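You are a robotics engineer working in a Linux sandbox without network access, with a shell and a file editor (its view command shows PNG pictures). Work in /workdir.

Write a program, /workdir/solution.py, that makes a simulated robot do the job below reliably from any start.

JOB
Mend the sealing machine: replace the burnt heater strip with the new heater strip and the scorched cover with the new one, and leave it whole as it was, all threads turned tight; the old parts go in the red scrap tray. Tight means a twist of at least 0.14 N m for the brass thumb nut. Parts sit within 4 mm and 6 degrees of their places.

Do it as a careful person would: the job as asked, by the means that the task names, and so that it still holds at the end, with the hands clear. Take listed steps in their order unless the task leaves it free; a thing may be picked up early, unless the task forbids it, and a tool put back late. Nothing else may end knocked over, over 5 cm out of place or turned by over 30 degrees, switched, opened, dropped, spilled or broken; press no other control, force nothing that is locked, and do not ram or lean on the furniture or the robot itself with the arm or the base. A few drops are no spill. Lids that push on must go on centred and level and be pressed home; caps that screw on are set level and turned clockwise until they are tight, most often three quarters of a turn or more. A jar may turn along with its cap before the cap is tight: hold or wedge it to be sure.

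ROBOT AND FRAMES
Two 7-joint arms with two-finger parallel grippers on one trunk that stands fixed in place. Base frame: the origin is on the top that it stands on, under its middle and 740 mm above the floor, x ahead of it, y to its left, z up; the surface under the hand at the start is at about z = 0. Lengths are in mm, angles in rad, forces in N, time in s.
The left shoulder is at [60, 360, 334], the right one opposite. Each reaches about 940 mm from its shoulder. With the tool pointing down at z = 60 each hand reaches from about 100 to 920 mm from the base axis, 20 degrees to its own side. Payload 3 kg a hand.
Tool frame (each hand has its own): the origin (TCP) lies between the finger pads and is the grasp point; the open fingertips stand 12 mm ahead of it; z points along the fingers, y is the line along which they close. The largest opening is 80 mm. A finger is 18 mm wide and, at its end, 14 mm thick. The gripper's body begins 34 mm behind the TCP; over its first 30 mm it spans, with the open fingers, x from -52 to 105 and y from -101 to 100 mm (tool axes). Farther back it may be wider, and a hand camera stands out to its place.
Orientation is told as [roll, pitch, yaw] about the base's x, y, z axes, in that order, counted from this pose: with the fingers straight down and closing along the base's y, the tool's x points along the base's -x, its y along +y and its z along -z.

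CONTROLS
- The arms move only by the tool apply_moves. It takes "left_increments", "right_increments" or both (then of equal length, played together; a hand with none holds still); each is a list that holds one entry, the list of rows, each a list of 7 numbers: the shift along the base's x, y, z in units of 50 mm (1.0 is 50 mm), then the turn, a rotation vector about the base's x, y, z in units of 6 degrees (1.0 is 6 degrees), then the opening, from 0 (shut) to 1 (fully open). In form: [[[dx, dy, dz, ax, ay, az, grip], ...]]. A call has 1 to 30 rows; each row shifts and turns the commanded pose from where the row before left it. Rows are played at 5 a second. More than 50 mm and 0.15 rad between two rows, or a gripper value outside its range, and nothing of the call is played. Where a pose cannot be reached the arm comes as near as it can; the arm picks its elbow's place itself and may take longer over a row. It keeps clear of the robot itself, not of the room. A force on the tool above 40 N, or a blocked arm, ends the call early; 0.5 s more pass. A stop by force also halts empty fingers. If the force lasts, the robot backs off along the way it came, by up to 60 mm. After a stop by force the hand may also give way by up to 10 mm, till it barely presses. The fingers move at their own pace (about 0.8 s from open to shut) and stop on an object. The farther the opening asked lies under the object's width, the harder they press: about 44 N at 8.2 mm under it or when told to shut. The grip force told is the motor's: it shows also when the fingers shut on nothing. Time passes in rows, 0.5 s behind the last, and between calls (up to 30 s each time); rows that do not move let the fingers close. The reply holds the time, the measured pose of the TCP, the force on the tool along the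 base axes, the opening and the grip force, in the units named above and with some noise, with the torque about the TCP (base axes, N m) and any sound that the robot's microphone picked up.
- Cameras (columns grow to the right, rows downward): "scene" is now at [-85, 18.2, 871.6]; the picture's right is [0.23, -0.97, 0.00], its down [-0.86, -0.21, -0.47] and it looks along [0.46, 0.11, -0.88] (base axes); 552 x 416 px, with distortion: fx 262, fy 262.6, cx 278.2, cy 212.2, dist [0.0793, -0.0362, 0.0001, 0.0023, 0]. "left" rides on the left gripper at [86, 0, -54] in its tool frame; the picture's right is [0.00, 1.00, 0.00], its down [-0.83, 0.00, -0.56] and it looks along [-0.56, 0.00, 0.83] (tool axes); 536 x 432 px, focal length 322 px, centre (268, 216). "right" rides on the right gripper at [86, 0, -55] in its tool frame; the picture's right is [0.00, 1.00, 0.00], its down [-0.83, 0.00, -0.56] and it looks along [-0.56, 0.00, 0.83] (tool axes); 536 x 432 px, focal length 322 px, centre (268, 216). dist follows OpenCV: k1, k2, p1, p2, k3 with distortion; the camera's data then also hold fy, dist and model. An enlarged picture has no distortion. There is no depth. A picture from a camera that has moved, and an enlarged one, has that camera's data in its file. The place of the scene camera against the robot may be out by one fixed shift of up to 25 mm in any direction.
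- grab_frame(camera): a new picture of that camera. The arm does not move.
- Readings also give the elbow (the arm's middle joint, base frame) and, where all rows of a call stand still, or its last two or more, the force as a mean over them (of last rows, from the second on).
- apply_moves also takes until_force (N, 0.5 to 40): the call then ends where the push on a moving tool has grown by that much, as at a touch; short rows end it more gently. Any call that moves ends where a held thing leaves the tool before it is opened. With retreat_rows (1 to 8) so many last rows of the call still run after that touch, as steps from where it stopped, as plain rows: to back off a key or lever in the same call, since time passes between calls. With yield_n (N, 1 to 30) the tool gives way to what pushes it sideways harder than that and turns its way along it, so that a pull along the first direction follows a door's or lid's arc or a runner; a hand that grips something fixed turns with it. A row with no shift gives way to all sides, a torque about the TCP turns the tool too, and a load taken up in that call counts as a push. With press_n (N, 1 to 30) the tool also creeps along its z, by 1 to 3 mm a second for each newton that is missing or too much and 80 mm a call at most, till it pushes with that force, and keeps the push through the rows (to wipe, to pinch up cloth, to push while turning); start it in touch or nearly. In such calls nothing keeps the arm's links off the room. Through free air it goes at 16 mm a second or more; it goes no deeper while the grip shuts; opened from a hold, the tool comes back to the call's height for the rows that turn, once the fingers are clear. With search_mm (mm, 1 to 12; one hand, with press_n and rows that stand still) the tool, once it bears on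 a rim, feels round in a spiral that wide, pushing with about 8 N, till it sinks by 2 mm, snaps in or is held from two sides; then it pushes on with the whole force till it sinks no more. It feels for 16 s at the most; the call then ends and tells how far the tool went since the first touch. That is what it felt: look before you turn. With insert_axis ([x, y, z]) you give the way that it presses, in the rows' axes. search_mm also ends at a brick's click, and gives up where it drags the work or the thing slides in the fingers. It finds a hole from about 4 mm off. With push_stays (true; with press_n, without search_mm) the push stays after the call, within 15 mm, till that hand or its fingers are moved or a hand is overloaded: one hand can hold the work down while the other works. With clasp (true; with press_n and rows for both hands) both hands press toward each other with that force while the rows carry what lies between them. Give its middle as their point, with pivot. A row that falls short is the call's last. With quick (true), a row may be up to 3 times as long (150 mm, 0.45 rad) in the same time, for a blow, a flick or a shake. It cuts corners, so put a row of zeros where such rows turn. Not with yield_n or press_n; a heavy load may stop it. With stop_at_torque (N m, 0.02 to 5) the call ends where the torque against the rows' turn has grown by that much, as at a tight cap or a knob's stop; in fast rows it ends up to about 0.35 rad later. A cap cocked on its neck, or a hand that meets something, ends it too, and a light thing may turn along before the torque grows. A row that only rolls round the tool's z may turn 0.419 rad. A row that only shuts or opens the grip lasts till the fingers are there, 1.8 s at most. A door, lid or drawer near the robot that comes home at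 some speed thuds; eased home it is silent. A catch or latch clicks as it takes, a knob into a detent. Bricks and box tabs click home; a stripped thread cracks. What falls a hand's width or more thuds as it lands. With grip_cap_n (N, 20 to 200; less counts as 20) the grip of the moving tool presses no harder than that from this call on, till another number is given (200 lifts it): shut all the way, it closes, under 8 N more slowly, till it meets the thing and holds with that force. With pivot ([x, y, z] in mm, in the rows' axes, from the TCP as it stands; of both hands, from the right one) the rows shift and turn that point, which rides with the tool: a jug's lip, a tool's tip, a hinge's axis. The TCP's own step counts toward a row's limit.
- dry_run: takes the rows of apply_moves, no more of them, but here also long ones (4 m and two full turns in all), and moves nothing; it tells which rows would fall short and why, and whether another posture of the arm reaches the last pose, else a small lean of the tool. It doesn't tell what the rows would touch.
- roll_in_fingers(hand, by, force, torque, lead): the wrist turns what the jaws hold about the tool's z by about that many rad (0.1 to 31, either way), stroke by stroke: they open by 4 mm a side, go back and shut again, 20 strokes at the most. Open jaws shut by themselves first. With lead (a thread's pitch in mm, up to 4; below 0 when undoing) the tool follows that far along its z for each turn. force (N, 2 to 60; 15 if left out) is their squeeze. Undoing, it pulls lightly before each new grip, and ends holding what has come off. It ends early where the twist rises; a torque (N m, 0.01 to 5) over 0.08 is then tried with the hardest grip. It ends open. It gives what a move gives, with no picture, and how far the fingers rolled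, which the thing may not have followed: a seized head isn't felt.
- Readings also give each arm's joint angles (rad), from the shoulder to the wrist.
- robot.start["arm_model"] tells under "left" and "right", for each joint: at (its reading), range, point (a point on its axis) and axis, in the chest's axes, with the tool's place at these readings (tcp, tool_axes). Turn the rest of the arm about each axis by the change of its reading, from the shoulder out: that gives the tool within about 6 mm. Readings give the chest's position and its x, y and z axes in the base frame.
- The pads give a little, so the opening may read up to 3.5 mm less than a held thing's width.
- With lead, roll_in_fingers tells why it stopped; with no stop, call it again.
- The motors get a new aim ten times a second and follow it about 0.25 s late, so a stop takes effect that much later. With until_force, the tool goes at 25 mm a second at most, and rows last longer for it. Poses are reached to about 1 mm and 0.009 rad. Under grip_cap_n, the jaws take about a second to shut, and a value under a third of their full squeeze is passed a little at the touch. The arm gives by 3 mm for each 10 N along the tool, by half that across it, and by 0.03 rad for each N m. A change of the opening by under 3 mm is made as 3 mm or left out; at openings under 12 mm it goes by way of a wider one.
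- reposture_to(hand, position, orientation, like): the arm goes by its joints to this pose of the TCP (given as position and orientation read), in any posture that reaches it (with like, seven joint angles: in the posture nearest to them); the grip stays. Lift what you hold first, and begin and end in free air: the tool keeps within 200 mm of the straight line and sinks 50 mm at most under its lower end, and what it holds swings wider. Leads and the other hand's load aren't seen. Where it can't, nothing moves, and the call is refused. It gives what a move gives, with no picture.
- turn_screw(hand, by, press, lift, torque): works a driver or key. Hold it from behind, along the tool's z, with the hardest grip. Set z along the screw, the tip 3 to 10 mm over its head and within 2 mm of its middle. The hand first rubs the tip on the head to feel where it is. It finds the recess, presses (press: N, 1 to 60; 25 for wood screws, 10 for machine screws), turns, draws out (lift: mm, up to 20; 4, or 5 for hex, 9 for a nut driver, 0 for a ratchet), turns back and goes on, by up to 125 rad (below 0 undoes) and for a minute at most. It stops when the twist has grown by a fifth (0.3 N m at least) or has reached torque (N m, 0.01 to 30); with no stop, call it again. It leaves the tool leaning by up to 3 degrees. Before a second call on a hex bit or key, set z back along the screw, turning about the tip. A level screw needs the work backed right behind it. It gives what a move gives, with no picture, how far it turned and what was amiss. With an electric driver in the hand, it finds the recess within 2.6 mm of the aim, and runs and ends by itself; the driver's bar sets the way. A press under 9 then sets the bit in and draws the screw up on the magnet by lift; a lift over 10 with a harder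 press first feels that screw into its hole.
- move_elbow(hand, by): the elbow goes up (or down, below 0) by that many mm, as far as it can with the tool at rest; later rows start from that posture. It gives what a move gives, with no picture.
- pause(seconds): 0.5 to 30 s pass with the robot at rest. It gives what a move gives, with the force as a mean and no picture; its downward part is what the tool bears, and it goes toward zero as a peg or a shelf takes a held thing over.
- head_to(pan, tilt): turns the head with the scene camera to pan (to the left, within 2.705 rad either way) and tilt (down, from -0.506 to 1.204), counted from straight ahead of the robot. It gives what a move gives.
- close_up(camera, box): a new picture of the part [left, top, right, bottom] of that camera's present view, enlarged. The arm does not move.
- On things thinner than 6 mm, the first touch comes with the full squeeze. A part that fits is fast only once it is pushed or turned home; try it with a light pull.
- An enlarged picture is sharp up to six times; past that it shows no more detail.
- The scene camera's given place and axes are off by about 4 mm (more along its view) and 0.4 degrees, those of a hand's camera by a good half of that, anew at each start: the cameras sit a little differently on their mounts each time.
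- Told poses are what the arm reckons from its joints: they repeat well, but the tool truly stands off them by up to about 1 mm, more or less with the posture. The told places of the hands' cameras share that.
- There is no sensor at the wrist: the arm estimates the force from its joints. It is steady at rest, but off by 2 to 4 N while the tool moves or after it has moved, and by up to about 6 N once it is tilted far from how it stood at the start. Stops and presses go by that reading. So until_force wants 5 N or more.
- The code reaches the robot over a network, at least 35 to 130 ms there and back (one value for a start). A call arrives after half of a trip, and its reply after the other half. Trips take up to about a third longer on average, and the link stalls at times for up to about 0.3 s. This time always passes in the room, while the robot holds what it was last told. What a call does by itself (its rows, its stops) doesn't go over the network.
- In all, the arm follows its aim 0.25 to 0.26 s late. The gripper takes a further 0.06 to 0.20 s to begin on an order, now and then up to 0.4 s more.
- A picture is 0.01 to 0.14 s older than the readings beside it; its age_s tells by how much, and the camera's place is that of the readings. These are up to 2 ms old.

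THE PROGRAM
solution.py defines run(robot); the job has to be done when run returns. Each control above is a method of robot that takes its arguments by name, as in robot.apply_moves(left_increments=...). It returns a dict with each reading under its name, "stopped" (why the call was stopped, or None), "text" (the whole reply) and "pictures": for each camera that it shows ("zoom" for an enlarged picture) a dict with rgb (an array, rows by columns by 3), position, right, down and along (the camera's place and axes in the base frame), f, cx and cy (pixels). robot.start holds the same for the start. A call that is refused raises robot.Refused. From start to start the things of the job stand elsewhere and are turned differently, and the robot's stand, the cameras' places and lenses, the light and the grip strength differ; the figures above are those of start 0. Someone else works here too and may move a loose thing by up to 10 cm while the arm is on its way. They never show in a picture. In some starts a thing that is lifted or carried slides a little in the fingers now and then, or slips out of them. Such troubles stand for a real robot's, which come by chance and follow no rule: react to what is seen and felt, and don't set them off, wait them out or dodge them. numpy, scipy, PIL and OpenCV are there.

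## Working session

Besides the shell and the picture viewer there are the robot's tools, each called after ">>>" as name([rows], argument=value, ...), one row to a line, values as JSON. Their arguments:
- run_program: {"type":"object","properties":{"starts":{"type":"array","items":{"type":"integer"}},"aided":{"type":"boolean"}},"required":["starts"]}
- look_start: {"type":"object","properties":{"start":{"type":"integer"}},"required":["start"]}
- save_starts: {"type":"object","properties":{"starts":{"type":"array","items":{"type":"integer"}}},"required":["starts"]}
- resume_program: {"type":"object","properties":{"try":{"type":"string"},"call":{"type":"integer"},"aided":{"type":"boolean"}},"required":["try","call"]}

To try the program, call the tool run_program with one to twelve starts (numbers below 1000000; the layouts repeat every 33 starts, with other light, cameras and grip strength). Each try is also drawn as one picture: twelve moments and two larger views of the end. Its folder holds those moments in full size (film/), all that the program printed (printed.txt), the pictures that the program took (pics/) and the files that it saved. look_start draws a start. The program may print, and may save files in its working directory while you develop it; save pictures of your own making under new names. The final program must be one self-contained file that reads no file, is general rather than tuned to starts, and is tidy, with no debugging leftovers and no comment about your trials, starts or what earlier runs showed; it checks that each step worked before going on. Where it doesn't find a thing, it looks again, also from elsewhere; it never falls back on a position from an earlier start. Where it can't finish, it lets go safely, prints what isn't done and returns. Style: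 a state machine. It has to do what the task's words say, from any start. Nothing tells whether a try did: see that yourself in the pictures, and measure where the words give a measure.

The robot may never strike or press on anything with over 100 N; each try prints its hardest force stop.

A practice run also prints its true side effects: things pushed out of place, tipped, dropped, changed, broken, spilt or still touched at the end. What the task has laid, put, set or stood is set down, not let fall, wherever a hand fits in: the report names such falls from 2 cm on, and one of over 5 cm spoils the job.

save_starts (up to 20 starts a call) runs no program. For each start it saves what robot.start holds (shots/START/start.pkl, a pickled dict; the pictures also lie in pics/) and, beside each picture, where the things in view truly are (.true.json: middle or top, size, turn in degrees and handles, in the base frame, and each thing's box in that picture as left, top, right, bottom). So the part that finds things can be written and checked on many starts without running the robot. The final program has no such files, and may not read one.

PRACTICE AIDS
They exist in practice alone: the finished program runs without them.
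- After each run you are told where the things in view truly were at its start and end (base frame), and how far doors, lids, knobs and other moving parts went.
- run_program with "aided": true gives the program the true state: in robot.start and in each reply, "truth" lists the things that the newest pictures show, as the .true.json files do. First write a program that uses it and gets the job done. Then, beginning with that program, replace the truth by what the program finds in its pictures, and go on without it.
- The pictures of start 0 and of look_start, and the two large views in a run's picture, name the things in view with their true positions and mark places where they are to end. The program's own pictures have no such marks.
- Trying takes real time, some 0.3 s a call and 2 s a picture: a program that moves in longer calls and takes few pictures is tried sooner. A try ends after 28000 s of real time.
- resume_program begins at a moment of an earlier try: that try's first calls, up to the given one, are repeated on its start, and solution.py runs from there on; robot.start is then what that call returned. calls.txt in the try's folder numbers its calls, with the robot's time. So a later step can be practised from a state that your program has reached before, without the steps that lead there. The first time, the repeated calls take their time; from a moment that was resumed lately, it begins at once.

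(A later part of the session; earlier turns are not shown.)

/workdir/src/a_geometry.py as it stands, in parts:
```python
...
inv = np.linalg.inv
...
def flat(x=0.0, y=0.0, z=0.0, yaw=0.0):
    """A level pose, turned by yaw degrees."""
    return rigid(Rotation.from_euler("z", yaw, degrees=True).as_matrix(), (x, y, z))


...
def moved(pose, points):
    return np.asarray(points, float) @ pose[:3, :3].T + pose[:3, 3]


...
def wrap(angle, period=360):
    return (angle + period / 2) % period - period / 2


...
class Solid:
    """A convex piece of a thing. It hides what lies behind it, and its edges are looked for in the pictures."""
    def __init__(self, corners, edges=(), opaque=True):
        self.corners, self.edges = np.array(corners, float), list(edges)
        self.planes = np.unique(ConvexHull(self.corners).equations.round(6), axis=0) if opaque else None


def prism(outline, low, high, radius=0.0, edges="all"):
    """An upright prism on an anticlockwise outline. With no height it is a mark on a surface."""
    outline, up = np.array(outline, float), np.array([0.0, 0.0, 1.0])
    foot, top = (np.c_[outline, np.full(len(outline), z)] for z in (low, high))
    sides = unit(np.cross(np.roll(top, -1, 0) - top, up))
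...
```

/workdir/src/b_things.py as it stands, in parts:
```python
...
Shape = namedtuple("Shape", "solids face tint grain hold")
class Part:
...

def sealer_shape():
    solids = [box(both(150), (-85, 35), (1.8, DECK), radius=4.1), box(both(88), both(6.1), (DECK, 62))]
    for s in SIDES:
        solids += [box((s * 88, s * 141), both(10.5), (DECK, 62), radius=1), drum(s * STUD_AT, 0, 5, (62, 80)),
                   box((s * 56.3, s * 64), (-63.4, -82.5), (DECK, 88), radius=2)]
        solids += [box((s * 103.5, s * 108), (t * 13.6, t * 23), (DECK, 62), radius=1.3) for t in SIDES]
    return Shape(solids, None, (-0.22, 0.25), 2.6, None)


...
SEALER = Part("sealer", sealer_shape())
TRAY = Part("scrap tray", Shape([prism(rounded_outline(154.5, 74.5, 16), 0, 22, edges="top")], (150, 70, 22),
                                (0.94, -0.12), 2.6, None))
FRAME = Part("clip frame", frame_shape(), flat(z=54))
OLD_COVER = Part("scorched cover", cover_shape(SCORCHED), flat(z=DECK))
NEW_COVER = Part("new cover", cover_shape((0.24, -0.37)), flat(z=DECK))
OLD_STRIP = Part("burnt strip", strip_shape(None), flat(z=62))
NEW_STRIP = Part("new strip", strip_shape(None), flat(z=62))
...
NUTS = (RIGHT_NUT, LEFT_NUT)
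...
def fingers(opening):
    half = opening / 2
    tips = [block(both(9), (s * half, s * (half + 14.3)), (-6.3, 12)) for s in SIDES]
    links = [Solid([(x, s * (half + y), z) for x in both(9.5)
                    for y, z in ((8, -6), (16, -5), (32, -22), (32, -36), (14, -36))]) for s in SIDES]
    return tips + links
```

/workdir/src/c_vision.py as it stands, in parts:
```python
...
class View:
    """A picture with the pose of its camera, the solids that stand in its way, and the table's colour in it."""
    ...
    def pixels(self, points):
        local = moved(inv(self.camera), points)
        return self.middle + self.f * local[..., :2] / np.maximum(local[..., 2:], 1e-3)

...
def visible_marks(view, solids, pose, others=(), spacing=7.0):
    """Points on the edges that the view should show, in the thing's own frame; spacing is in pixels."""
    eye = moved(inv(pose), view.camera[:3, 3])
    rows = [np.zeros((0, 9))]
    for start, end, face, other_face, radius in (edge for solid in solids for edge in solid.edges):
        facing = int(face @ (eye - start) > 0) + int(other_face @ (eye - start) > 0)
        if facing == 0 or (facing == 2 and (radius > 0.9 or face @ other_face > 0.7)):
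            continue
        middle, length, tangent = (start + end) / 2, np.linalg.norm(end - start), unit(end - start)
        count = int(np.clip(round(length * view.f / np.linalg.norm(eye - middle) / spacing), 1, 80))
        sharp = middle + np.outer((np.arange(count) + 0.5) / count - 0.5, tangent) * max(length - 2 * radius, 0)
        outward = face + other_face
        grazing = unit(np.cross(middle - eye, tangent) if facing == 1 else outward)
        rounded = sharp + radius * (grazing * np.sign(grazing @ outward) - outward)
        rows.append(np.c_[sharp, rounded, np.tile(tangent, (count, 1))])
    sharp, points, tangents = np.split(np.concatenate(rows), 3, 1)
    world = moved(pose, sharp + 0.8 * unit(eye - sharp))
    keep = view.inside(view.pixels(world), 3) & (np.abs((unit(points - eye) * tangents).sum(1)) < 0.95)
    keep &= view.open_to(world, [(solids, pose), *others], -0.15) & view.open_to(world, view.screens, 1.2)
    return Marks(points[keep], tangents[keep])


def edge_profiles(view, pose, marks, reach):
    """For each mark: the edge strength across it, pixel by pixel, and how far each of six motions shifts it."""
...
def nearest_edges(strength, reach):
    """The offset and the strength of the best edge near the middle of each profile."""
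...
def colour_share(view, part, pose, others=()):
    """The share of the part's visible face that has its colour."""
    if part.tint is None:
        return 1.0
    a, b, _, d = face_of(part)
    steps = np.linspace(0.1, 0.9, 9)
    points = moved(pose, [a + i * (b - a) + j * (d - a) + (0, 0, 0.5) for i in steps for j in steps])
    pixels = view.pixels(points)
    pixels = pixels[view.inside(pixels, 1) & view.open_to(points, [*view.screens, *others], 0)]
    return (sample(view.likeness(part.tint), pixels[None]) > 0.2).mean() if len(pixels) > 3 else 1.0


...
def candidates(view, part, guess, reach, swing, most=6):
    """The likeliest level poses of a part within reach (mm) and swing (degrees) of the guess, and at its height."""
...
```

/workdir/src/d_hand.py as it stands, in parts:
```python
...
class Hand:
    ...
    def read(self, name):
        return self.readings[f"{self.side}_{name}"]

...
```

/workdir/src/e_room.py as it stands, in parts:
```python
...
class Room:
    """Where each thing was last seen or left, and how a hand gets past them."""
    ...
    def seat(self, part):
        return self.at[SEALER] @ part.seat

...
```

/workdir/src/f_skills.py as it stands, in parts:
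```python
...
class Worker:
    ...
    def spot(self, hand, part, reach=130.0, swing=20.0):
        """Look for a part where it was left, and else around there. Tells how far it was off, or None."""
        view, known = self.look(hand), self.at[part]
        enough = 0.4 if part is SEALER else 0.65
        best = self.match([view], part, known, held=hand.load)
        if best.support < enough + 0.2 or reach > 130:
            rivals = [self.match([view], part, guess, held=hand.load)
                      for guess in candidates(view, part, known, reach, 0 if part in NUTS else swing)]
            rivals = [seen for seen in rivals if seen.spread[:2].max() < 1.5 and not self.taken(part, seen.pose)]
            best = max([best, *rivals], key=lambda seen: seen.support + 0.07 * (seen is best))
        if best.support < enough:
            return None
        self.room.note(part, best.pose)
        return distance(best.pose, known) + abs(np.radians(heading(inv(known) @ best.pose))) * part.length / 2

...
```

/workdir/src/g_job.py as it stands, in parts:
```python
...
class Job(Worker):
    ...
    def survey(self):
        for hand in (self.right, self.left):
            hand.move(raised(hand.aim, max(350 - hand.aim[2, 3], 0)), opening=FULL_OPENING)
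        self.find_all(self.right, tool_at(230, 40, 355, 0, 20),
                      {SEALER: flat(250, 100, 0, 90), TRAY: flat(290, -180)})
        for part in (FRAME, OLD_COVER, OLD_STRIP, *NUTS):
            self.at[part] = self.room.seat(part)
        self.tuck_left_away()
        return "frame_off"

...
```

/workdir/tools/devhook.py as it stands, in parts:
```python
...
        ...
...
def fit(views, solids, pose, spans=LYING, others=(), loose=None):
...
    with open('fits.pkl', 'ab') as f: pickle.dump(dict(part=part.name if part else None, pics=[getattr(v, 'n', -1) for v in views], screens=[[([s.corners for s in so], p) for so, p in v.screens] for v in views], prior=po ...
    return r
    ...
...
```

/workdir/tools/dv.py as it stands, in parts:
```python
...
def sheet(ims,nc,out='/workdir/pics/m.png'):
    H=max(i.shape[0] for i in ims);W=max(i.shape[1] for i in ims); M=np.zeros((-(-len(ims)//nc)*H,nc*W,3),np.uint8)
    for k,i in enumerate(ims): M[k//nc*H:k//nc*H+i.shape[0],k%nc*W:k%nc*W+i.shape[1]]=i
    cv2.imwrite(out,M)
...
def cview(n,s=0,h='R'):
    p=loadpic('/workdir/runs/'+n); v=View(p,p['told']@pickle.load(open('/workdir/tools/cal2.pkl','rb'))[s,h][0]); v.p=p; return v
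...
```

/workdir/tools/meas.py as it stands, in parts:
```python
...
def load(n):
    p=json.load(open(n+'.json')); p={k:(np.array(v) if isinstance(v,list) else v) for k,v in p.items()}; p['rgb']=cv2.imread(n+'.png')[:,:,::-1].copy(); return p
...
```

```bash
        self.left.take_posture(LEFT_TUCKED_AWAY)

    def bring_left_in(self):
        if distance(self.right.aim, ASIDE["right"]) > 20:
            self.go(self.right, ASIDE["right"])
        if distance(self.left.aim, ASIDE["left"]) < 20:
            self.left.take_posture(LEFT_AT_WORK)

    def confirm(self, hand, part):
        """See that a part lies where it was just left."""
        if self.spot(hand, part) is None:
            self.seek(hand, part)

    def frame_off(self):
        hand = self.right
        if not hand.load:
            self.take(hand, FRAME, pull=32)
        self.put(hand, self.free_places)
        self.confirm(hand, FRAME)
        return "old_cover_out"

    def free_places(self):
        """Places on the table for the frame, the roomiest first."""
        places = [flat(x, y, 0, yaw) for x in range(330, 601, 30) for y in range(-380, -59, 20)
                  for yaw in (0, 45, 90, -45) if 330 < np.hypot(x - 60, y + 360) < 650]
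        outline = skin([block(both(102), both(48), (0, 24))], 12)
        room = gaps(outline, places, [([TRAY.bulk], self.at[TRAY]), *self.room.obstacles(FRAME)])
        ends = np.array([moved(place, FRAME.bulk.corners)[:, :2] for place in places])
        edge = np.minimum(ends - TABLE[0], TABLE[1] - ends).min((1, 2))
        score = np.minimum(np.minimum(room, edge + 20), 60) - [distance(place, self.at[SEALER]) / 25 for place in places]
        return [places[i] for i in np.argsort(-score)[:12] if room[i] > 5 and edge[i] > 0]

    def scrap(self, part, spots):
        """Take an old part to the first of these spots in the scrap tray that the hand gets to."""
        hand = self.right
        if not hand.load:
            self.take(hand, part)
        self.go(hand, raised(self.at[TRAY] @ tool_at(40, 0, 0, 0, 30), 190))
        self.confirm(hand, TRAY)
        self.put(hand, lambda: [self.at[TRAY] @ flat(x, y, TRAY_FLOOR) for x, y in spots])
        self.confirm(hand, part)
        inside = np.abs(moved(inv(self.at[TRAY]) @ self.at[part], part.bulk.corners)).max(0)
        if inside[0] > 151 or inside[1] > 71:
            raise Setback(f"the {part.name} is not in the tray")

    def old_cover_out(self):
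        self.scrap(OLD_COVER, [(30, -35), (50, -35), (0, -35)])
        return "right_nut_off"

    def over_stud(self, nut):
        """Bring the right hand over a nut's stud. Returns the yaws between which it can roll there."""
        hand, seat = self.right, self.room.seat(nut)
        toward_left_arm = self.left.bearing(seat) + 180
        middle = toward_left_arm if nut is LEFT_NUT else heading(seat) - 20
        low, high = (tool_at(*seat[:2, 3], seat[2, 3] + above, middle) for above in (nut.hold.height, 46))
        self.go(hand, high, then=[low], opening=None if hand.load else nut.hold.opening)
        hand.raise_elbow()
        free = [min(hand.reaches([pose @ flat(yaw=-side * yaw) for yaw in range(0, 101, 5)]) for pose in (low, high))
                for side in SIDES]
        ends = [middle + side * (5 * count - 15) for side, count in zip(SIDES, free)]
        if ends[1] - ends[0] < 30:
            raise Setback(f"there is no room to turn the {nut.name}")
        return ends

    def locate_stud(self, nut, ends, solids):
        """From two sides, where the stud or the nut on it truly is."""
        hand, views, close_ups = self.right, [], []
        middle, half = np.mean(ends), min(np.ptp(ends) / 2, 40)
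        for yaw in (middle - half, middle + half):
            hand.move(tool_at(*hand.aim[:3, 3], yaw))
            views.append(self.look(hand))
            u, v = views[-1].pixels(moved(self.room.seat(nut), (0, 0, 7)))
            close_ups.append(self.look(hand, [int(u - 80), int(v - 64), int(u + 80), int(v + 65)]))
        sealer = self.match(views, SEALER, self.at[SEALER], held=hand.load)
        if sealer.support > 0.3:
            self.room.note(SEALER, sealer.pose)
        seen = fit(close_ups, solids, self.room.seat(nut), (2.5, 2.5, 0, 0, 0, 0), loose=(0, 0, 0.5, 0, 0, 0))
        if seen.support < 0.4:
            raise Setback(f"the place of the {nut.name} is not to be made out")
        return level(seen.pose, self.room.seat(nut)[2, 3])

    def stroke(self, degrees, grip, rise):
        """Grip the nut and turn it, then let go and roll back."""
        hand = self.right
        start, forth = hand.aim, hand.rolled(degrees, grip)
        back = [(pose, STROKE_OPENING) for pose, _ in reversed(forth)] + [(start, STROKE_OPENING)]
        return [(start, grip), *forth, forth[-1]], back + [(raised(start, rise), STROKE_OPENING)]

    def unscrew(self, nut):
        hand = self.right
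        ends = self.over_stud(nut)
        seat = self.locate_stud(nut, ends, nut.solids)
        sweep_, grasp = np.ptp(ends), tool_at(*seat[:2, 3], seat[2, 3] + nut.hold.height, np.mean(ends))
        hand.settle(raised(grasp, 22), [(0, 0, 0)], 0.3)
        if hand.feel(-22, 2.5, 8):
            raise Setback(f"the fingers do not get round the {nut.name}")
        hand.play(hand.rolled(sweep_ / 2, STROKE_OPENING))
        risen = 0.0
        for turns in (7.0, 1.0, 1.0, 2.0):
            for _ in range(int(np.ceil(360 * turns / sweep_))):
                rise = min(THREAD_PITCH * sweep_ / 360, THREAD_LENGTH - risen)
                turn, back = self.stroke(-sweep_, RUNNING_GRIP if risen else 0, rise)
                if hand.play(turn + back):
                    raise Setback(f"the hand was stopped while undoing the {nut.name}")
                risen += rise
            hand.play(hand.rolled(-sweep_ / 2, STROKE_OPENING))
            self.at[nut], start = level(flat(*seat[:2, 3]), seat[2, 3] + risen), hand.aim
            if not self.close_on(hand, nut):
                raise Setback(f"the {nut.name} is not between the fingers")
            if not hand.feel(14, 1.0, 8):
                hand.move(raised(hand.aim, 14))
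                return
            hand.load = None
            hand.grip(STROKE_OPENING)
            hand.move(start)
            hand.play(hand.rolled(sweep_ / 2, STROKE_OPENING))
        raise Setback(f"the {nut.name} does not come off")

    def nut_off(self, nut):
        hand = self.right
        if not hand.load:
            self.unscrew(nut)
        self.put(hand, lambda: [self.at[SEALER] @ NUT_RESTS[nut]])
        self.confirm(hand, nut)

    def right_nut_off(self):
        self.nut_off(RIGHT_NUT)
        return "left_nut_off"

    def left_nut_off(self):
        self.nut_off(LEFT_NUT)
        return "old_strip_out"

    def old_strip_out(self):
        self.scrap(OLD_STRIP, [(0, 25), (0, 12), (0, 40)])
        return "find_spares"

    def find_spares(self):
        self.bring_left_in()
        self.find_all(self.left, tool_at(330, 460, 320, 0, 30),
                      {NEW_STRIP: flat(300, 420, RESTS), NEW_COVER: flat(300, 480, TRAY_FLOOR)})
        return "new_strip_on"

    def fit_on(self, hand, part, above, slack):
        """Carry a part to its seat on the sealer, and lower it till it bears there."""
        turn = flat(yaw=180 if hand is self.left else 0)
        for attempt in range(5):
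            goal = self.room.seat(part) @ turn @ inv(hand.held)
            self.go(hand, flat(*self.at[SEALER][:2, 1] * 25) @ raised(goal, above + 15), then=[goal])
            hand.raise_elbow()
            self.confirm(hand, SEALER)
            place = self.room.seat(part) @ turn
            if self.lower_onto(hand, place, above) < slack:
                return place
            hand.move(raised(hand.aim, above + 10), pace=4)
        raise Setback(f"the {part.name} does not go onto its seat")

    def left_puts_on(self, part, above):
        hand = self.left
        self.bring_left_in()
        if not hand.load:
            self.take(hand, part)
        place = self.fit_on(hand, part, above, 2.5)
        self.let_go(hand)
        self.at[part] = place
        self.confirm(hand, part)
        self.tuck_left_away()

    def new_strip_on(self):
        self.left_puts_on(NEW_STRIP, 23)
        return "left_nut_on"

    def nut_on(self, nut):
        hand = self.right
        if not hand.load:
            self.take(hand, nut)
        for attempt in range(5):
            ends = self.over_stud(nut)
            seat = self.locate_stud(nut, ends, STUD)
            place = flat(*seat[:2, 3], seat[2, 3] + THREAD_LENGTH, np.mean(ends))
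            if self.lower_onto(hand, place, 13, 0.25) < 2.5:
                break
            hand.move(raised(hand.aim, 18), pace=4)
        else:
            raise Setback(f"the {nut.name} does not go onto its stud")
        hand.load, self.at[nut] = None, place
        sweep_ = np.ptp(ends)
        hand.grip(STROKE_OPENING)
        hand.play(hand.rolled(-sweep_ / 2, STROKE_OPENING))
        sunk = 0.0
        for _ in range(int(360 * 9 / sweep_)):
            sink = min(THREAD_PITCH * sweep_ / 360, THREAD_LENGTH - sunk)
            start = hand.aim
            turn, back = self.stroke(sweep_, RUNNING_GRIP, -sink)
            if hand.play(turn, stop_at_torque=0.25):
                break
            hand.play(back)
            sunk += sink
        hand.grip(STROKE_OPENING)
        hand.move(start)
        self.tighten(nut, sweep_)
        self.at[nut] = self.room.seat(nut)
        hand.move(raised(hand.aim, 30), pace=10)

    def tighten(self, nut, sweep_):
        hand = self.right
        for _ in range(3):
            start = hand.aim
            slack = hand.twist()
            hand.grip(0)
            for _ in range(int(min(sweep_, 48) / 4)):
                hand.play(hand.rolled(4, 0) * 2)
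                if hand.read("torque")[2] - slack > TIGHT_TWIST - 0.08 and hand.twist() - slack > TIGHT_TWIST:
                    hand.grip(STROKE_OPENING)
                    return
            hand.grip(STROKE_OPENING)
            hand.move(start)
        raise Setback(f"the {nut.name} does not get tight")

    def left_nut_on(self):
        self.nut_on(LEFT_NUT)
        return "right_nut_on"

    def right_nut_on(self):
        self.nut_on(RIGHT_NUT)
        return "new_cover_on"

    def new_cover_on(self):
        self.left_puts_on(NEW_COVER, 19)
        return "frame_on"

    def frame_on(self):
        hand = self.right
        if not hand.load:
            self.take(hand, FRAME)
        place = self.fit_on(hand, FRAME, 20, 3.5)
        self.let_go(hand)
        self.at[FRAME] = place
        self.confirm(hand, FRAME)
        return "frame_home"

    def frame_home(self):
        hand = self.right
        rails = self.room.seat(FRAME) @ tool_at(0, 0, 20)
        hand.move(raised(rails, 25), opening=29)
        hand.settle(raised(rails, 10), [(0, 0, 0)], 0.6, 3)
        hand.feel(-14)
        hand.heard = ""
        hand.play([(hand.aim, hand.opening)] * 12, press_n=28)
        hand.aim = hand.pose
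        hand.move(raised(hand.aim, 60), pace=10)
        if "snap" not in hand.heard:
            raise Setback("the frame did not click home")
        return "inspect"

    def inspect(self):
        self.go(self.right, tool_at(230, 40, 355, 0, 20), opening=FULL_OPENING)
        self.confirm(self.right, SEALER)
        return "done"

    def recover(self):
        for hand in (self.left, self.right):
            if hand.load and hand.read("width") < hand.load.hold.width - 3:
                self.at[hand.load], hand.load = hand.pose @ hand.held, None

    def work(self, state="survey"):
        setbacks = Counter()
        while state != "done":
            try:
                state = getattr(self, state)()
            except (Setback, self.left.robot.Refused) as trouble:
                print(f"{state}: {trouble}")
                setbacks[state] += 1
                if setbacks[state] > 1 or isinstance(trouble, Dropped):
                    return
                self.recover()


def run(robot):
    Job(robot).work()
E
python3 - <<'E'
import re
p='/workdir/src/a_geometry.py'; s=open(p).read(); s=s.replace("import itertools\n","import heapq\nimport itertools\n"); open(p,'w').write(s)
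p='/workdir/src/b_things.py'; s=open(p).read()
s=s.replace("NUT_RESTS = {RIGHT_NUT: flat(-130, -56, DECK), LEFT_NUT: flat(-84, -40, DECK)}","""NUT_RESTS = {RIGHT_NUT: flat(-130, -56, DECK, -90), LEFT_NUT: flat(-84, -40, DECK, -90)}
STUD = [drum(0, 0, 5, (0, 13))]
TRAY_WALLS = [block(both(154.5), (s * 70, s * 74.5), (0, 22)) for s in SIDES]
TRAY_WALLS += [block((s * 150, s * 154.5), both(74.5), (0, 22)) for s in SIDES]""")
s=s.replace("# The hand, in the tool's frame.","""# The corners of the table, the height of what lies on it, and that of all that may stand on it.
TABLE = np.array([(-130, -420), (640, 690)])
LOW_THINGS, ALL_THINGS = (block(both(1500), both(1500), (-100, top)) for top in (24, 280))

# The hand, in the tool's frame.""")
s=s.replace("Hold(33, 8.5, 30, 32, 13.0)","Hold(33, 8.5, 30, 28, 13.0)").replace("Hold(0, 18.5, 30, 40, 20.3)","Hold(12, 18.5, 30, 38, 20.3)").replace("Hold(15, 13, 0, 64, 45.4)","Hold(15, 13.5, 0, 64, 45.4)")
open(p,'w').write(s)
E
cat > tools/devhook.py <<'E'


# ---------------------------------------------------------------- dev only
import json, pickle, time, traceback, os
np.set_printoptions(suppress=True, precision=2, linewidth=250)
_log = open('log.txt', 'w'); _print = print
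def L(*a): _print(*a, file=_log); _log.flush()
def print(*a): _print(*a); L('PRINT', *a)
_G = dict(t=0, calls=0, truth=[], pic=0, job=None)
def _ps(P):
    r = Rotation.from_matrix(P[:3, :3]).as_euler('xyz', degrees=True); return '(%.1f %.1f %.1f | %.1f %.1f %.2f)' % (*P[:3, 3], *r)
class _Proxy:
    def __init__(s, r): s.r = r; s.start = r.start; s.Refused = r.Refused
    def __getattr__(s, n):
        def f(**kw):
            _G['calls'] += 1
            try: rep = getattr(s.r, n)(**kw)
            except s.r.Refused as e: L('  REFUSED', n, e); raise
            _G['t'] = rep.get('time_s', _G['t'])
            if 'truth' in rep and rep.get('pictures'): _G['truth'] = rep['truth']
            if n == 'dry_run':
                if 'every' not in rep['text']: L('  dry', rep['text'][:170].replace('\n', ' '))
            elif n not in ('grab_frame', 'close_up'):
                h = kw.get('hand') or ('left' if 'left_increments' in kw else 'right')
                o = {k: v for k, v in kw.items() if 'increments' not in k and k not in ('hand', 'position', 'orientation', 'like')}
                x = {k[:25]: v for k, v in rep.items() if k in ('heard',) or 'reach' in k}
                R = Rotation.from_euler('xyz', rep[h + '_orientation']).as_euler('ZYX', degrees=True)
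                L('  #%d %.1f %s %s n%d' % (_G['calls'], _G['t'], h[0].upper(), n[:5], len(kw.get(h + '_increments', [[]])[0])), rep[h + '_position'], R.round(1), 'F', rep[h + '_contact_force'], 'Tz', rep[h + '_torque'][2], 'w', rep[h + '_width'], 'q', np.array(rep[h + '_joint angles']).round(1)[[0, 2, 6]], o or '', (rep['stopped'] or '')[:90], x or '')
            return rep
        return f
_NAMES = {'sealer': 'bar sealer', 'scrap tray': 'red scrap tray', 'burnt strip': 'burnt heater strip', 'new strip': 'new heater strip', 'left nut': 'brass thumb nut', 'right nut': 'brass thumb nut'}
def _terr(part, pose):
    T = [t for t in _G['truth'] if t['name'] == _NAMES.get(part.name, part.name)]
    if not T: return ''
    t = min(T, key=lambda t: np.linalg.norm(np.array(t.get('centre', t.get('top'))[:2]) - pose[:2, 3]))
    if part is SEALER: P = flat(*t['centre'][:2], 0, t['yaw'] + 180) @ flat(0, 25)
    elif part is TRAY: P = flat(*t.get('centre', t.get('top'))[:2], 0, t['yaw'] + 90)
    else: P = flat(*t['centre'][:2], t['foot_top_z'][0], t['yaw'])
    return 'truth err %s %.2f tilt %s' % ((pose - P)[:3, 3].round(1), wrap(heading(pose) - heading(P), 180), t.get('tilt'))
_fit = fit
_ALL = [SEALER, TRAY, FRAME, OLD_COVER, NEW_COVER, OLD_STRIP, NEW_STRIP, *NUTS]
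def fit(views, solids, pose, spans=LYING, others=(), loose=None):
    r = _fit(views, solids, pose, spans, others, loose)
    part = next((p for p in _ALL if p.solids is solids), None)
    L('    fit', part.name if part else '-', 'pic', [getattr(v, 'n', -1) for v in views], 'd', _ps(inv(pose) @ r.pose), 's%.2f n%d' % (r.support, r.seen), 'sp', r.spread[:3], _terr(part, r.pose) if part else '')
    with open('fits.pkl', 'ab') as f: pickle.dump(dict(part=part.name if part else None, pics=[getattr(v, 'n', -1) for v in views], screens=[[([s.corners for s in so], p) for so, p in v.screens] for v in views], prior=pose, pose=r.pose, spans=spans, loose=loose, support=r.support, at={p.name: q for p, q in _G['job'].at.items()}), f)
    return r
_view = Hand.view
def _v(self, box=None):
    v = _view(self, box); _G['pic'] += 1; v.n = _G['pic']
    cv2.imwrite('v%03d.png' % v.n, v.rgb[:, :, ::-1].astype(np.uint8))
    with open('views.pkl', 'ab') as f: pickle.dump(dict(n=v.n, camera=v.camera, f=v.f, cx=v.middle[0] + .5, cy=v.middle[1] + .5, white=v.white, tool=self.pose, width=self.read('width'), load=self.load and self.load.name, held=self.held, truth=_G['truth']), f)
    return v
Hand.view = _v
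def _wrap(cls, name):
    g = getattr(cls, name)
    def f(self, *a, **k):
        d = ' '.join(x.name if isinstance(x, Part) else x.side if isinstance(x, Hand) else '' for x in a); t = time.process_time()
        if name in _STATES:
            L('== STATE', name, 'call', _G['calls'], 't', _G['t'])
            st = {k: ({p.name: q for p, q in v.items()} if isinstance(v, dict) else v) for k, v in vars(self).items() if k not in ('left', 'right', 'room')}
            pickle.dump(dict(job=st, hands={h.side: dict(aim=h.aim, opening=h.opening, mount=h.mount, white=h.white, load=h.load and h.load.name, held=h.held) for h in (self.left, self.right)}, state=name, call=_G['calls']), open('state_%s_%d.pkl' % (name, _G['calls']), 'wb'))
        r = g(self, *a, **k)
        if name not in _STATES: L('  <', name, d, '->', _ps(r) if isinstance(r, np.ndarray) and r.shape == (4, 4) else np.round(r, 2) if isinstance(r, float) else (' '.join(str(c[:3, 3].round()) for c in r[1:]) if name == 'route' and r else r), '[%.1fs]' % (time.process_time() - t))
        return r
    setattr(cls, name, f)
_STATES = [n for n, v in vars(Job).items() if callable(v) and v.__code__.co_argcount == 1 and ('return "' in __SRC__.split('def %s(self)' % n)[1].split('\n    def ')[0])]
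for _n in _STATES: _wrap(Job, _n)
for _c, _ns in ((Worker, 'spot seek close_in close_on lower_onto'), (Job, 'over_stud locate_stud'), (Room, 'route'), (Hand, 'twist')):
    for _n in _ns.split():
        if hasattr(_c, _n): _wrap(_c, _n)
def run(robot):
    robot = _Proxy(robot); job = _G['job'] = Job(robot); state = 'survey'
    if __RESUME__:
        S = pickle.loads(__RESUME__); N = {p.name: p for p in _ALL}; state = S['state']; _G['calls'] = S['call']
        for k, v in S['job'].items():
            if isinstance(v, dict): getattr(job, k).update({N[p]: q for p, q in v.items()})
            else: setattr(job, k, v)
        for h in (job.left, job.right): vars(h).update(S['hands'][h.side]); h.load = N.get(h.load)
    try: job.work(state)
    except Exception: print(traceback.format_exc()[-900:])
    L('END t', _G['t'], 'calls', _G['calls'], 'cpu', time.process_time()); _print('t', _G['t'])
E
cat > tools/build.py <<'E'
#!/usr/bin/env python3
"""build.py [dev [state.pkl] [extra.py]] | final"""
import glob,sys
src='\n\n'.join(open(f).read() for f in sorted(glob.glob('/workdir/src/*.py')))
if sys.argv[1]=='dev':
    res=[a for a in sys.argv[2:] if a.endswith('.pkl')]; ex=[a for a in sys.argv[2:] if a.endswith('.py')]
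    src+='\n__SRC__=%r\n__RESUME__=%r\n'%(open('/workdir/src/g_job.py').read(),open(res[0],'rb').read() if res else None)+open('/workdir/tools/devhook.py').read()+''.join(open(e).read() for e in ex)
compile(src,'s','exec'); open('/workdir/solution.py','w').write(src)
E
chmod +x tools/build.py; tools/build.py dev; cd /tmp && python3 -c "
exec(open('/workdir/solution.py').read()); _print(_STATES)"
```

```text
['survey', 'frame_off', 'old_cover_out', 'right_nut_off', 'left_nut_off', 'old_strip_out', 'find_spares', 'new_strip_on', 'left_nut_on', 'right_nut_on', 'new_cover_on', 'frame_on', 'frame_home', 'inspect']
```

>>> run_program(starts=[0], aided=true)

```text
start 0: the program ran to its end; ended at 17 s after 13 calls; force stops 0; side effects: none; picture: runs/021_start0/film.png
truly, at the start (base frame, mm): bar sealer middle [286.0, 144.0, 44.0], turned -87.0 degrees; new heater strip middle [255.0, 448.0, 21.0], turned -3.0 degrees; new cover middle [258.0, 510.0, 15.0], turned -3.0 degrees; clip frame middle [261.0, 142.0, 66.0], turned -87.0 degrees; brass thumb nut middle [253.0, 270.0, 74.0], turned -87.0 degrees; brass thumb nut middle [268.0, 14.0, 74.0], turned -87.0 degrees; burnt heater strip middle [261.0, 142.0, 65.0], turned -87.0 degrees; scorched cover middle [261.0, 142.0, 61.0], turned -87.0 degrees; red scrap tray top [281.0, -158.0, 6.0], turned -92.0 degrees; sealer leaflet middle [543.0, 155.0, 133.0], turned -87.0 degrees; bar sealer arm middle [382.0, 149.0, 122.0], turned to 135.0 degrees (shut 0.0, open 135.0); spares tray middle [256.0, 484.0, 9.0], turned -93.0 degrees
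truly, at the end (base frame, mm): bar sealer middle [286.0, 144.0, 44.0], turned -87.0 degrees; new heater strip middle [255.0, 448.0, 21.0], turned -3.0 degrees; new cover middle [258.0, 510.0, 15.0], turned -3.0 degrees; clip frame middle [261.0, 142.0, 66.0], turned -87.0 degrees; brass thumb nut middle [253.0, 270.0, 74.0], turned -87.0 degrees; burnt heater strip middle [261.0, 142.0, 65.0], turned -87.0 degrees; scorched cover middle [261.0, 142.0, 61.0], turned -87.0 degrees; red scrap tray top [281.0, -158.0, 6.0], turned -92.0 degrees; bar sealer arm middle [382.0, 149.0, 122.0], turned to 135.0 degrees (shut 0.0, open 135.0); sealer leaflet middle [543.0, 155.0, 133.0], turned -87.0 degrees; red scrap tray middle [281.0, -158.0, 12.0], turned -92.0 degrees; spares tray middle [256.0, 484.0, 9.0], turned -93.0 degrees
truly, parts that move: bar sealer arm turns from 0 (shut) to 135 (open) degrees: 135 at the start, 135 to 135 on the way, 135 at the end
frame_off: the right hand cannot get at the clip frame
frame_off: the right hand cannot get at the clip frame
t 16.8
```

```bash
cd /workdir; cut -c1-230 runs/021_start0/log.txt
```

```text
== STATE survey call 0 t 0
  #1 1.2 R apply n3 [594.9, 111.9, 349.8] [0. 0. 0.] F [-1.5, 2.2, 0.0] Tz -0.09 w 79.9 q [0.7 0.1 0.7]   
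  #2 2.3 L apply n3 [385.8, 561.5, 349.6] [-0.1  0.   0.1] F [0.0, -0.4, -0.9] Tz -0.26 w 79.9 q [-0.5 -0.  -0.6]   
  < route right   -> [595. 112. 350.] [412.  76. 352.] [230.  40. 355.] [230.  40. 355.] [0.0s]
  #4 5.8 R apply n14 [228.9, 39.9, 354.8] [-0.2 19.9 -0.2] F [-0.9, -1.1, 0.6] Tz 0.09 w 79.9 q [0.8 0.2 0.9]   
    fit - pic [-1] d (-2.7 0.3 3.9 | -0.0 0.0 0.02) s0.94 n52 sp [0.1  0.12 0.08] 
    fit sealer pic [1] d (-3.8 4.4 -0.1 | -0.0 -0.0 1.53) s0.38 n273 sp [0.47 0.27 0.62] truth err [-15.4 -46.5  -0.1] -1.47 tilt 0
    fit sealer pic [1] d (0.5 -0.1 -0.0 | -0.0 -0.0 0.01) s0.43 n274 sp [0.25 0.28 0.48] truth err [-3.1 -0.6 -0. ] 0.06 tilt 0
    fit sealer pic [1] d (-0.4 -0.3 -0.2 | 0.0 0.0 0.33) s0.47 n273 sp [0.3  0.22 0.49] truth err [-18.5  -1.5  -0.2] 0.38 tilt 0
    fit sealer pic [1] d (-0.1 4.7 0.0 | -0.0 -0.0 1.26) s0.35 n223 sp [0.37 0.42 0.55] truth err [64.9  3.8  0. ] 1.30 tilt 0
    fit sealer pic [1] d (2.1 -2.8 -0.0 | -0.0 -0.0 0.40) s0.29 n285 sp [0.41 0.27 0.58] truth err [  2.1 -45.7  -0. ] 0.44 tilt 0
    fit sealer pic [1] d (0.0 -2.0 -0.2 | 0.0 0.0 0.46) s0.23 n270 sp [0.47 0.25 0.6 ] truth err [  1.4 -32.2  -0.2] 0.51 tilt 0
    fit sealer pic [1] d (2.0 -0.7 0.2 | -0.0 0.0 -0.43) s0.28 n267 sp [0.49 0.29 0.59] truth err [-5.3 60.8  0.2] 1.13 tilt 0
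  < spot right sealer   -> 50.72 [0.5s]
    fit scrap tray pic [2] d (-0.7 0.8 -0.0 | 0.0 -0.0 -1.30) s0.09 n75 sp [0.75 1.04 0.69] truth err [  8.3 -21.2  -0. ] 0.70 tilt None
    fit scrap tray pic [2] d (0.2 -1.4 -0.1 | 0.0 0.0 0.68) s1.00 n77 sp [0.32 0.32 0.55] truth err [ 1.4 -0.  -0.1] -0.24 tilt None
    fit scrap tray pic [2] d (0.9 1.8 -0.3 | 0.0 0.0 -0.81) s0.81 n75 sp [0.36 0.35 0.59] truth err [ 2.1 18.8 -0.3] -0.27 tilt None
    fit scrap tray pic [2] d (3.2 -2.3 -0.1 | 0.0 0.0 0.69) s0.65 n75 sp [0.44 0.34 0.6 ] truth err [27.7 -1.1 -0.1] -0.23 tilt None
    fit scrap tray pic [2] d (1.3 0.7 -0.4 | 0.0 0.0 -0.83) s0.81 n73 sp [0.41 0.33 0.62] truth err [28.5 17.7 -0.4] -0.29 tilt None
    fit scrap tray pic [2] d (1.5 0.8 -0.0 | -0.0 0.0 0.77) s0.24 n72 sp [0.62 0.88 0.64] truth err [  5.4 103.5  -0. ] -0.14 tilt None
    fit scrap tray pic [2] d (-0.2 -0.3 0.0 | 0.0 0.0 0.86) s0.06 n41 sp [1.44 0.53 0.69] truth err [ -14.6 -128.9    0. ] -0.05 tilt None
  < spot right scrap tray   -> 29.29 [0.3s]
  < route left   -> [387. 562. 350.] [453. 501. 385.] [520. 440. 420.] [520. 440. 420.] [0.0s]
  #9 9.4 L apply n10 [520.1, 439.8, 420.2] [-0.2  0.   0.1] F [-1.1, -0.5, 0.1] Tz 0.08 w 79.9 q [-0.4  0.2 -0.2]   
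  #10 12.4 L repos n0 [519.9, 440.1, 419.8] [ 0.1 -0.1  0. ] F [-0.7, 0.9, 2.1] Tz 0.05 w 79.9 q [ 0.9 -0.9  0.2]   
== STATE frame_off call 10 t 12.4
  < route right   -> [230.  40. 355.] [237.  83. 254.] [243. 126. 152.] [243. 126. 152.] [0.0s]
  #12 16.8 R apply n18 [244.3, 126.7, 151.9] [93.4 -0.1  0.1] F [-2.1, 0.2, 1.1] Tz 0.22 w 64.1 q [ 0.8  0.4 -0.3]   
    fit clip frame pic [3] d (-0.6 3.5 -0.2 | 0.0 0.0 0.14) s0.32 n237 sp [0.22 0.1  0.37] truth err [-22.   -1.6  -0.2] 0.51 tilt 0
    fit clip frame pic [3] d (0.5 0.1 0.0 | -0.0 0.0 0.17) s0.93 n187 sp [0.13 0.09 0.33] truth err [-0.6 -0.3  0. ] 0.55 tilt 0
    fit clip frame pic [3] d (-1.3 -0.4 0.5 | -0.0 -0.0 0.19) s0.74 n183 sp [0.11 0.07 0.22] truth err [ -0.  -11.    0.5] 0.57 tilt 0
    fit clip frame pic [3] d (0.3 -0.6 0.3 | -0.0 -0.0 0.17) s0.58 n201 sp [0.12 0.09 0.28] truth err [-1.4 11.5  0.3] 0.55 tilt 0
    fit clip frame pic [3] d (-4.4 0.2 -0.3 | -0.0 0.0 0.20) s0.53 n165 sp [0.9  0.14 0.59] truth err [  1.1 -26.2  -0.3] 0.57 tilt 0
    fit clip frame pic [3] d (1.2 -0.1 -0.1 | -0.0 0.0 0.19) s0.53 n165 sp [0.9  0.15 0.59] truth err [  1.1 -26.6  -0.1] 0.57 tilt 0
    fit clip frame pic [3] d (-4.1 -0.6 -0.5 | 0.0 -0.0 0.20) s0.24 n182 sp [0.43 0.12 0.39] truth err [-2.6 34.2 -0.5] 0.58 tilt 0
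  < spot right clip frame -> 18.2 [0.4s]
  < close_in right clip frame  -> False [0.4s]
PRINT frame_off: the right hand cannot get at the clip frame
== STATE frame_off call 13 t 16.8
PRINT frame_off: the right hand cannot get at the clip frame
END t 16.8 calls 13 cpu 1.739702043
```

```bash
cd /workdir/tools; cat > off.py <<'E'
import os; os.environ.setdefault('PARTS','abcdef')
from dv import *
ALL={p.name:p for p in [SEALER,TRAY,FRAME,OLD_COVER,NEW_COVER,OLD_STRIP,NEW_STRIP,*NUTS]}
def many(f):
    o=[]; f=open(f,'rb')
    while True:
        try: o.append(pickle.load(f))
        except EOFError: return o
class Run:
    def __init__(s,n):
        s.d=glob.glob(f'/workdir/runs/{n}')[0]; s.V={v['n']:v for v in many(s.d+'/views.pkl')}; s.F=many(s.d+'/fits.pkl')
    def view(s,n,load=True):
        p=dict(s.V[n]); p['rgb']=cv2.imread(s.d+'/v%03d.png'%n)[:,:,::-1].copy()
        v=View(p,p['camera'],[(fingers(p['width']),p['tool'])],p['white']); v.p=p; v.n=n
        if p['load'] and load: v.screens.append(([ALL[p['load']].bulk],p['tool']@p['held']))
        return v
    def fits(s,n): return [f for f in s.F if n in f['pics']]
    def room(s,f):
        r=Room(); r.at.update({ALL[k]:q for k,q in f['at'].items()}); return r
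def tpose(t):
    if t['name']=='bar sealer': return flat(*t['centre'][:2],0,t['yaw']+180)@flat(0,25)
    if t['name']=='red scrap tray': return flat(*t.get('centre',t.get('top'))[:2],0,wrap(t['yaw']+90,180))
    return flat(*t['centre'][:2],t['foot_top_z'][0],wrap(t['yaw'],180))
def truth(v,name): return [tpose(t) for t in v.p['truth'] if t['name']==name]
def marked(v,solids,pose,others=(),scale=2,crop=None):
    im=cv2.resize(v.rgb[:,:,::-1].astype(np.uint8),None,fx=scale,fy=scale,interpolation=cv2.INTER_CUBIC)
    m=visible_marks(v,solids,pose,others)
    if len(m.points):
        o,pk=nearest_edges(edge_profiles(v,pose,m,4)[0],4); px=(v.pixels(moved(pose,m.points))+.5)*scale-.5
        for (u,w),a,b in zip(px,o,pk): cv2.circle(im,(int(u*16),int(w*16)),20,(0,255,0) if abs(a)<1.2 and b>.02 else (0,255,255) if abs(a)<1.2 else (0,0,255),-1,cv2.LINE_AA,4)
        if crop: lo=np.maximum(px.min(0)-crop,0).astype(int); hi=(px.max(0)+crop).astype(int); im=im[lo[1]:hi[1],lo[0]:hi[0]]
    return im
E
cat > t1.py <<'E'
from off import *
r=Run('021_start0'); ims=[]
v=r.view(1); P=r.fits(1)[1]['pose']; ims.append(marked(v,SEALER.solids,P,scale=3,crop=60))
v=cview('015_start0/o2'); P=truth(v,'bar sealer')[0]; P=fit([v],SEALER.solids,P,(3,3,0,0,0,1),loose=(0,0,.7,0,0,0)); print(P); ims.append(marked(v,SEALER.solids,P.pose,scale=2,crop=60))
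sheet(ims,1)
E
python3 t1.py
```

```text
Fit(pose=array([[ -0.06,  -1.  ,   0.  , 259.69],
       [  1.  ,  -0.06,  -0.  , 142.36],
       [  0.  ,   0.  ,   1.  ,  -0.46],
       [  0.  ,   0.  ,   0.  ,   1.  ]]), support=np.float64(0.8681318681318682), seen=400, spread=array([0.12, 0.09, 0.21, 0.  , 0.  , 0.05]))
```

View /workdir/pics/m.png

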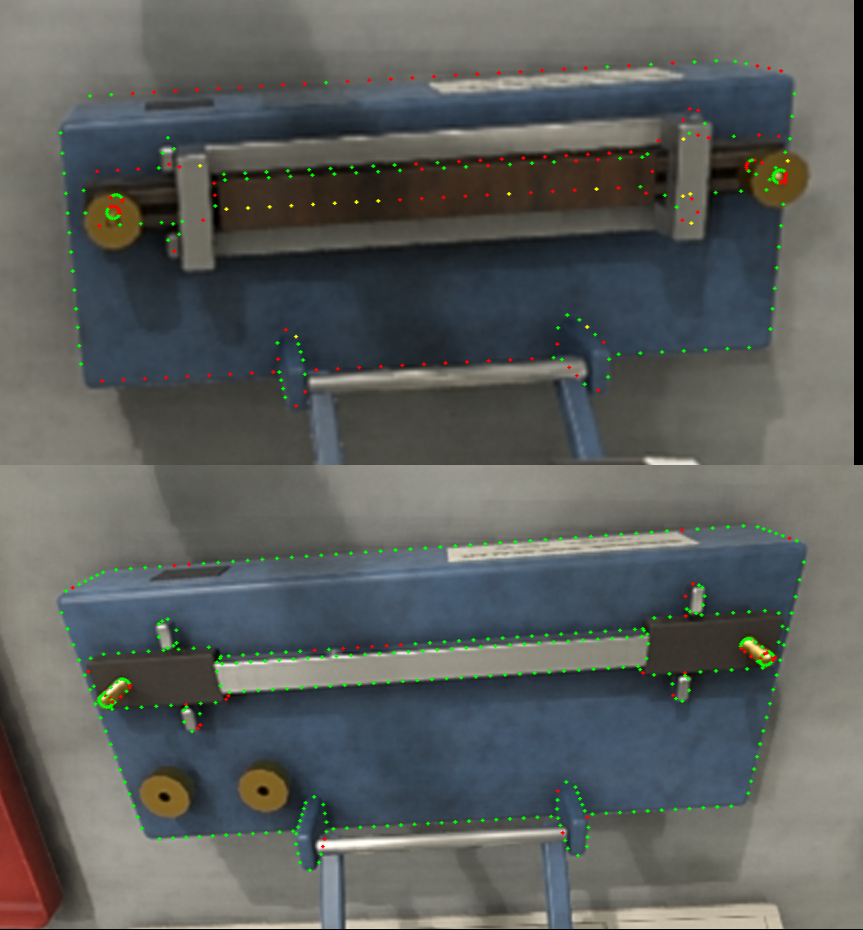

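```bash
cd /workdir; python3 - <<'E'
def sub(f,a,b):
    p='/workdir/src/'+f; s=open(p).read(); assert a in s,(f,a); open(p,'w').write(s.replace(a,b))
sub('a_geometry.py',"""if opaque else None

""","""if opaque else None

    def shifted(self, by):
        edges = [edge._replace(start=edge.start + by, end=edge.end + by) for edge in self.edges]
        return Solid(self.corners + by, edges, self.planes is not None)

""")
sub('b_things.py',"NUT_RESTS =","""AS_FOUND = (FRAME, OLD_COVER, OLD_STRIP, *NUTS)
WHOLE_SEALER = Part("whole sealer", sealer_shape(AS_FOUND))
NUT_RESTS =""")
sub('b_things.py',"def sealer_shape():","def sealer_shape(parts=()):")
sub('b_things.py',"    return Shape(solids, None, (-0.22, 0.25)","    solids += [solid.shifted(part.seat[:3, 3]) for part in parts for solid in part.solids]\n    return Shape(solids, None, (-0.22, 0.25)")
sub('c_vision.py',"""        count = int(np.clip(round(length * view.f / np.linalg.norm(eye - middle) / spacing), 1, 80))
""","""        extent = length * view.f / np.linalg.norm(eye - middle)
        count = int(np.clip(round(extent / spacing), extent > 1.2, 80))
""")
sub('c_vision.py',"(np.arange(count) + 0.5) / count - 0.5","(np.arange(count) + 0.5) / max(count, 1) - 0.5")
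sub('c_vision.py',"[*view.screens, *others], 0)]","[*view.screens, *others, (part.solids, pose)], 0)]")
sub('g_job.py',"""{SEALER: flat(250, 100, 0, 90), TRAY: flat(290, -180)})
        for part in (FRAME, OLD_COVER, OLD_STRIP, *NUTS):
""","""{WHOLE_SEALER: flat(250, 100, 0, 90), TRAY: flat(290, -180)})
        self.at[SEALER] = self.at.pop(WHOLE_SEALER)
        for part in AS_FOUND:
""")
sub('f_skills.py',"enough = 0.4 if part is SEALER else 0.65","enough = 0.5 if part in (SEALER, WHOLE_SEALER) else 0.65")
E
sed -i "s/_ALL = \[SEALER,/_ALL = [WHOLE_SEALER, SEALER,/; s/_NAMES = {'sealer'/_NAMES = {'whole sealer': 'bar sealer', 'sealer'/; s/if part is SEALER: P/if part in (SEALER, WHOLE_SEALER): P/" tools/devhook.py; sed -i "s/for p in \[SEALER,/for p in [WHOLE_SEALER,SEALER,/" tools/off.py
cd tools; cat > t1.py <<'E'
from off import *
r=Run('021_start0'); P=WHOLE_SEALER
V=[r.view(1)]+[cview(f'015_start{s}/Rs0',s) for s in (3,14,24)]
for v in V:
    T=truth(v,'bar sealer')[0]; v.screens=[(fingers(80),v.p['tool'])]
    for c in candidates(v,P,flat(250,100,0,90),180,35)[:4]:
        f=fit([v],P.solids,c,(4,4,0,0,0,2),loose=(0,0,.7,0,0,0)); print((inv(T)@f.pose)[:3,3],round(f.support,2),f.seen,round(colour_share(v,P,f.pose),2),end=' | ')
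    print()
E
python3 t1.py; ./build.py dev
```

```text
[-0.56  0.75 -0.2 ] 0.9 394 0.98 | [-30.34   0.38  -0.22] 0.35 395 0.79 | [35.35  1.01 -0.24] 0.18 396 0.77 | [-49.26   0.22  -0.25] 0.33 404 0.79 | 
[ 1.24 -0.31  0.16] 0.82 432 0.7 | [  1.94 -63.    -0.07] 0.33 382 0.26 | [-47.84  -0.27   0.07] 0.42 424 0.66 | [ -75.13 -179.72    0.2 ] 0.41 321 0.28 | 
[1.03 0.32 0.28] 0.87 423 0.92 | [ 1.1  24.72  0.01] 0.6 426 0.43 | [-28.99   0.13  -0.12] 0.44 419 0.73 | [-43.38   0.06  -0.07] 0.53 423 0.71 | 
[-1.44 -0.86 -0.12] 0.88 443 0.72 | [-1.17 22.89 -0.15] 0.43 414 0.53 | [ -1.38 -47.75  -0.17] 0.27 426 0.27 | [-37.15  -0.61   0.22] 0.27 452 0.57 | 
```

>>> run_program(starts=[0], aided=true)

```text
start 0: the program ran to its end; ended at 161 s after 110 calls; force stops 0; side effects: none; picture: runs/022_start0/film.png
truly, at the start (base frame, mm): bar sealer middle [286.0, 144.0, 44.0], turned -87.0 degrees; new heater strip middle [255.0, 448.0, 21.0], turned -3.0 degrees; new cover middle [258.0, 510.0, 15.0], turned -3.0 degrees; clip frame middle [261.0, 142.0, 66.0], turned -87.0 degrees; brass thumb nut middle [253.0, 270.0, 74.0], turned -87.0 degrees; brass thumb nut middle [268.0, 14.0, 74.0], turned -87.0 degrees; burnt heater strip middle [261.0, 142.0, 65.0], turned -87.0 degrees; scorched cover middle [261.0, 142.0, 61.0], turned -87.0 degrees; red scrap tray top [281.0, -158.0, 6.0], turned -92.0 degrees; sealer leaflet middle [543.0, 155.0, 133.0], turned -87.0 degrees; bar sealer arm middle [382.0, 149.0, 122.0], turned to 135.0 degrees (shut 0.0, open 135.0); spares tray middle [256.0, 484.0, 9.0], turned -93.0 degrees
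truly, at the end (base frame, mm): bar sealer middle [286.0, 144.0, 44.0], turned -87.0 degrees; new heater strip middle [255.0, 448.0, 21.0], turned -3.0 degrees; new cover middle [258.0, 510.0, 15.0], turned -3.0 degrees; clip frame middle [261.0, 142.0, 66.0], turned -87.0 degrees; brass thumb nut middle [253.0, 270.0, 74.0], turned -87.0 degrees; brass thumb nut middle [268.0, 14.0, 74.0], turned -87.0 degrees; burnt heater strip middle [261.0, 142.0, 65.0], turned -87.0 degrees; scorched cover middle [261.0, 142.0, 61.0], turned -87.0 degrees; red scrap tray top [281.0, -158.0, 6.0], turned -92.0 degrees; bar sealer arm middle [382.0, 149.0, 122.0], turned to 135.0 degrees (shut 0.0, open 135.0); sealer leaflet middle [543.0, 155.0, 133.0], turned -87.0 degrees; red scrap tray middle [281.0, -158.0, 12.0], turned -92.0 degrees; spares tray middle [256.0, 484.0, 9.0], turned -93.0 degrees
truly, parts that move: bar sealer arm turns from 0 (shut) to 135 (open) degrees: 135 at the start, 135 to 135 on the way, 135 at the end
frame_off: the fingers do not get hold of the clip frame
frame_off: the fingers do not get hold of the clip frame
t 160.6
```

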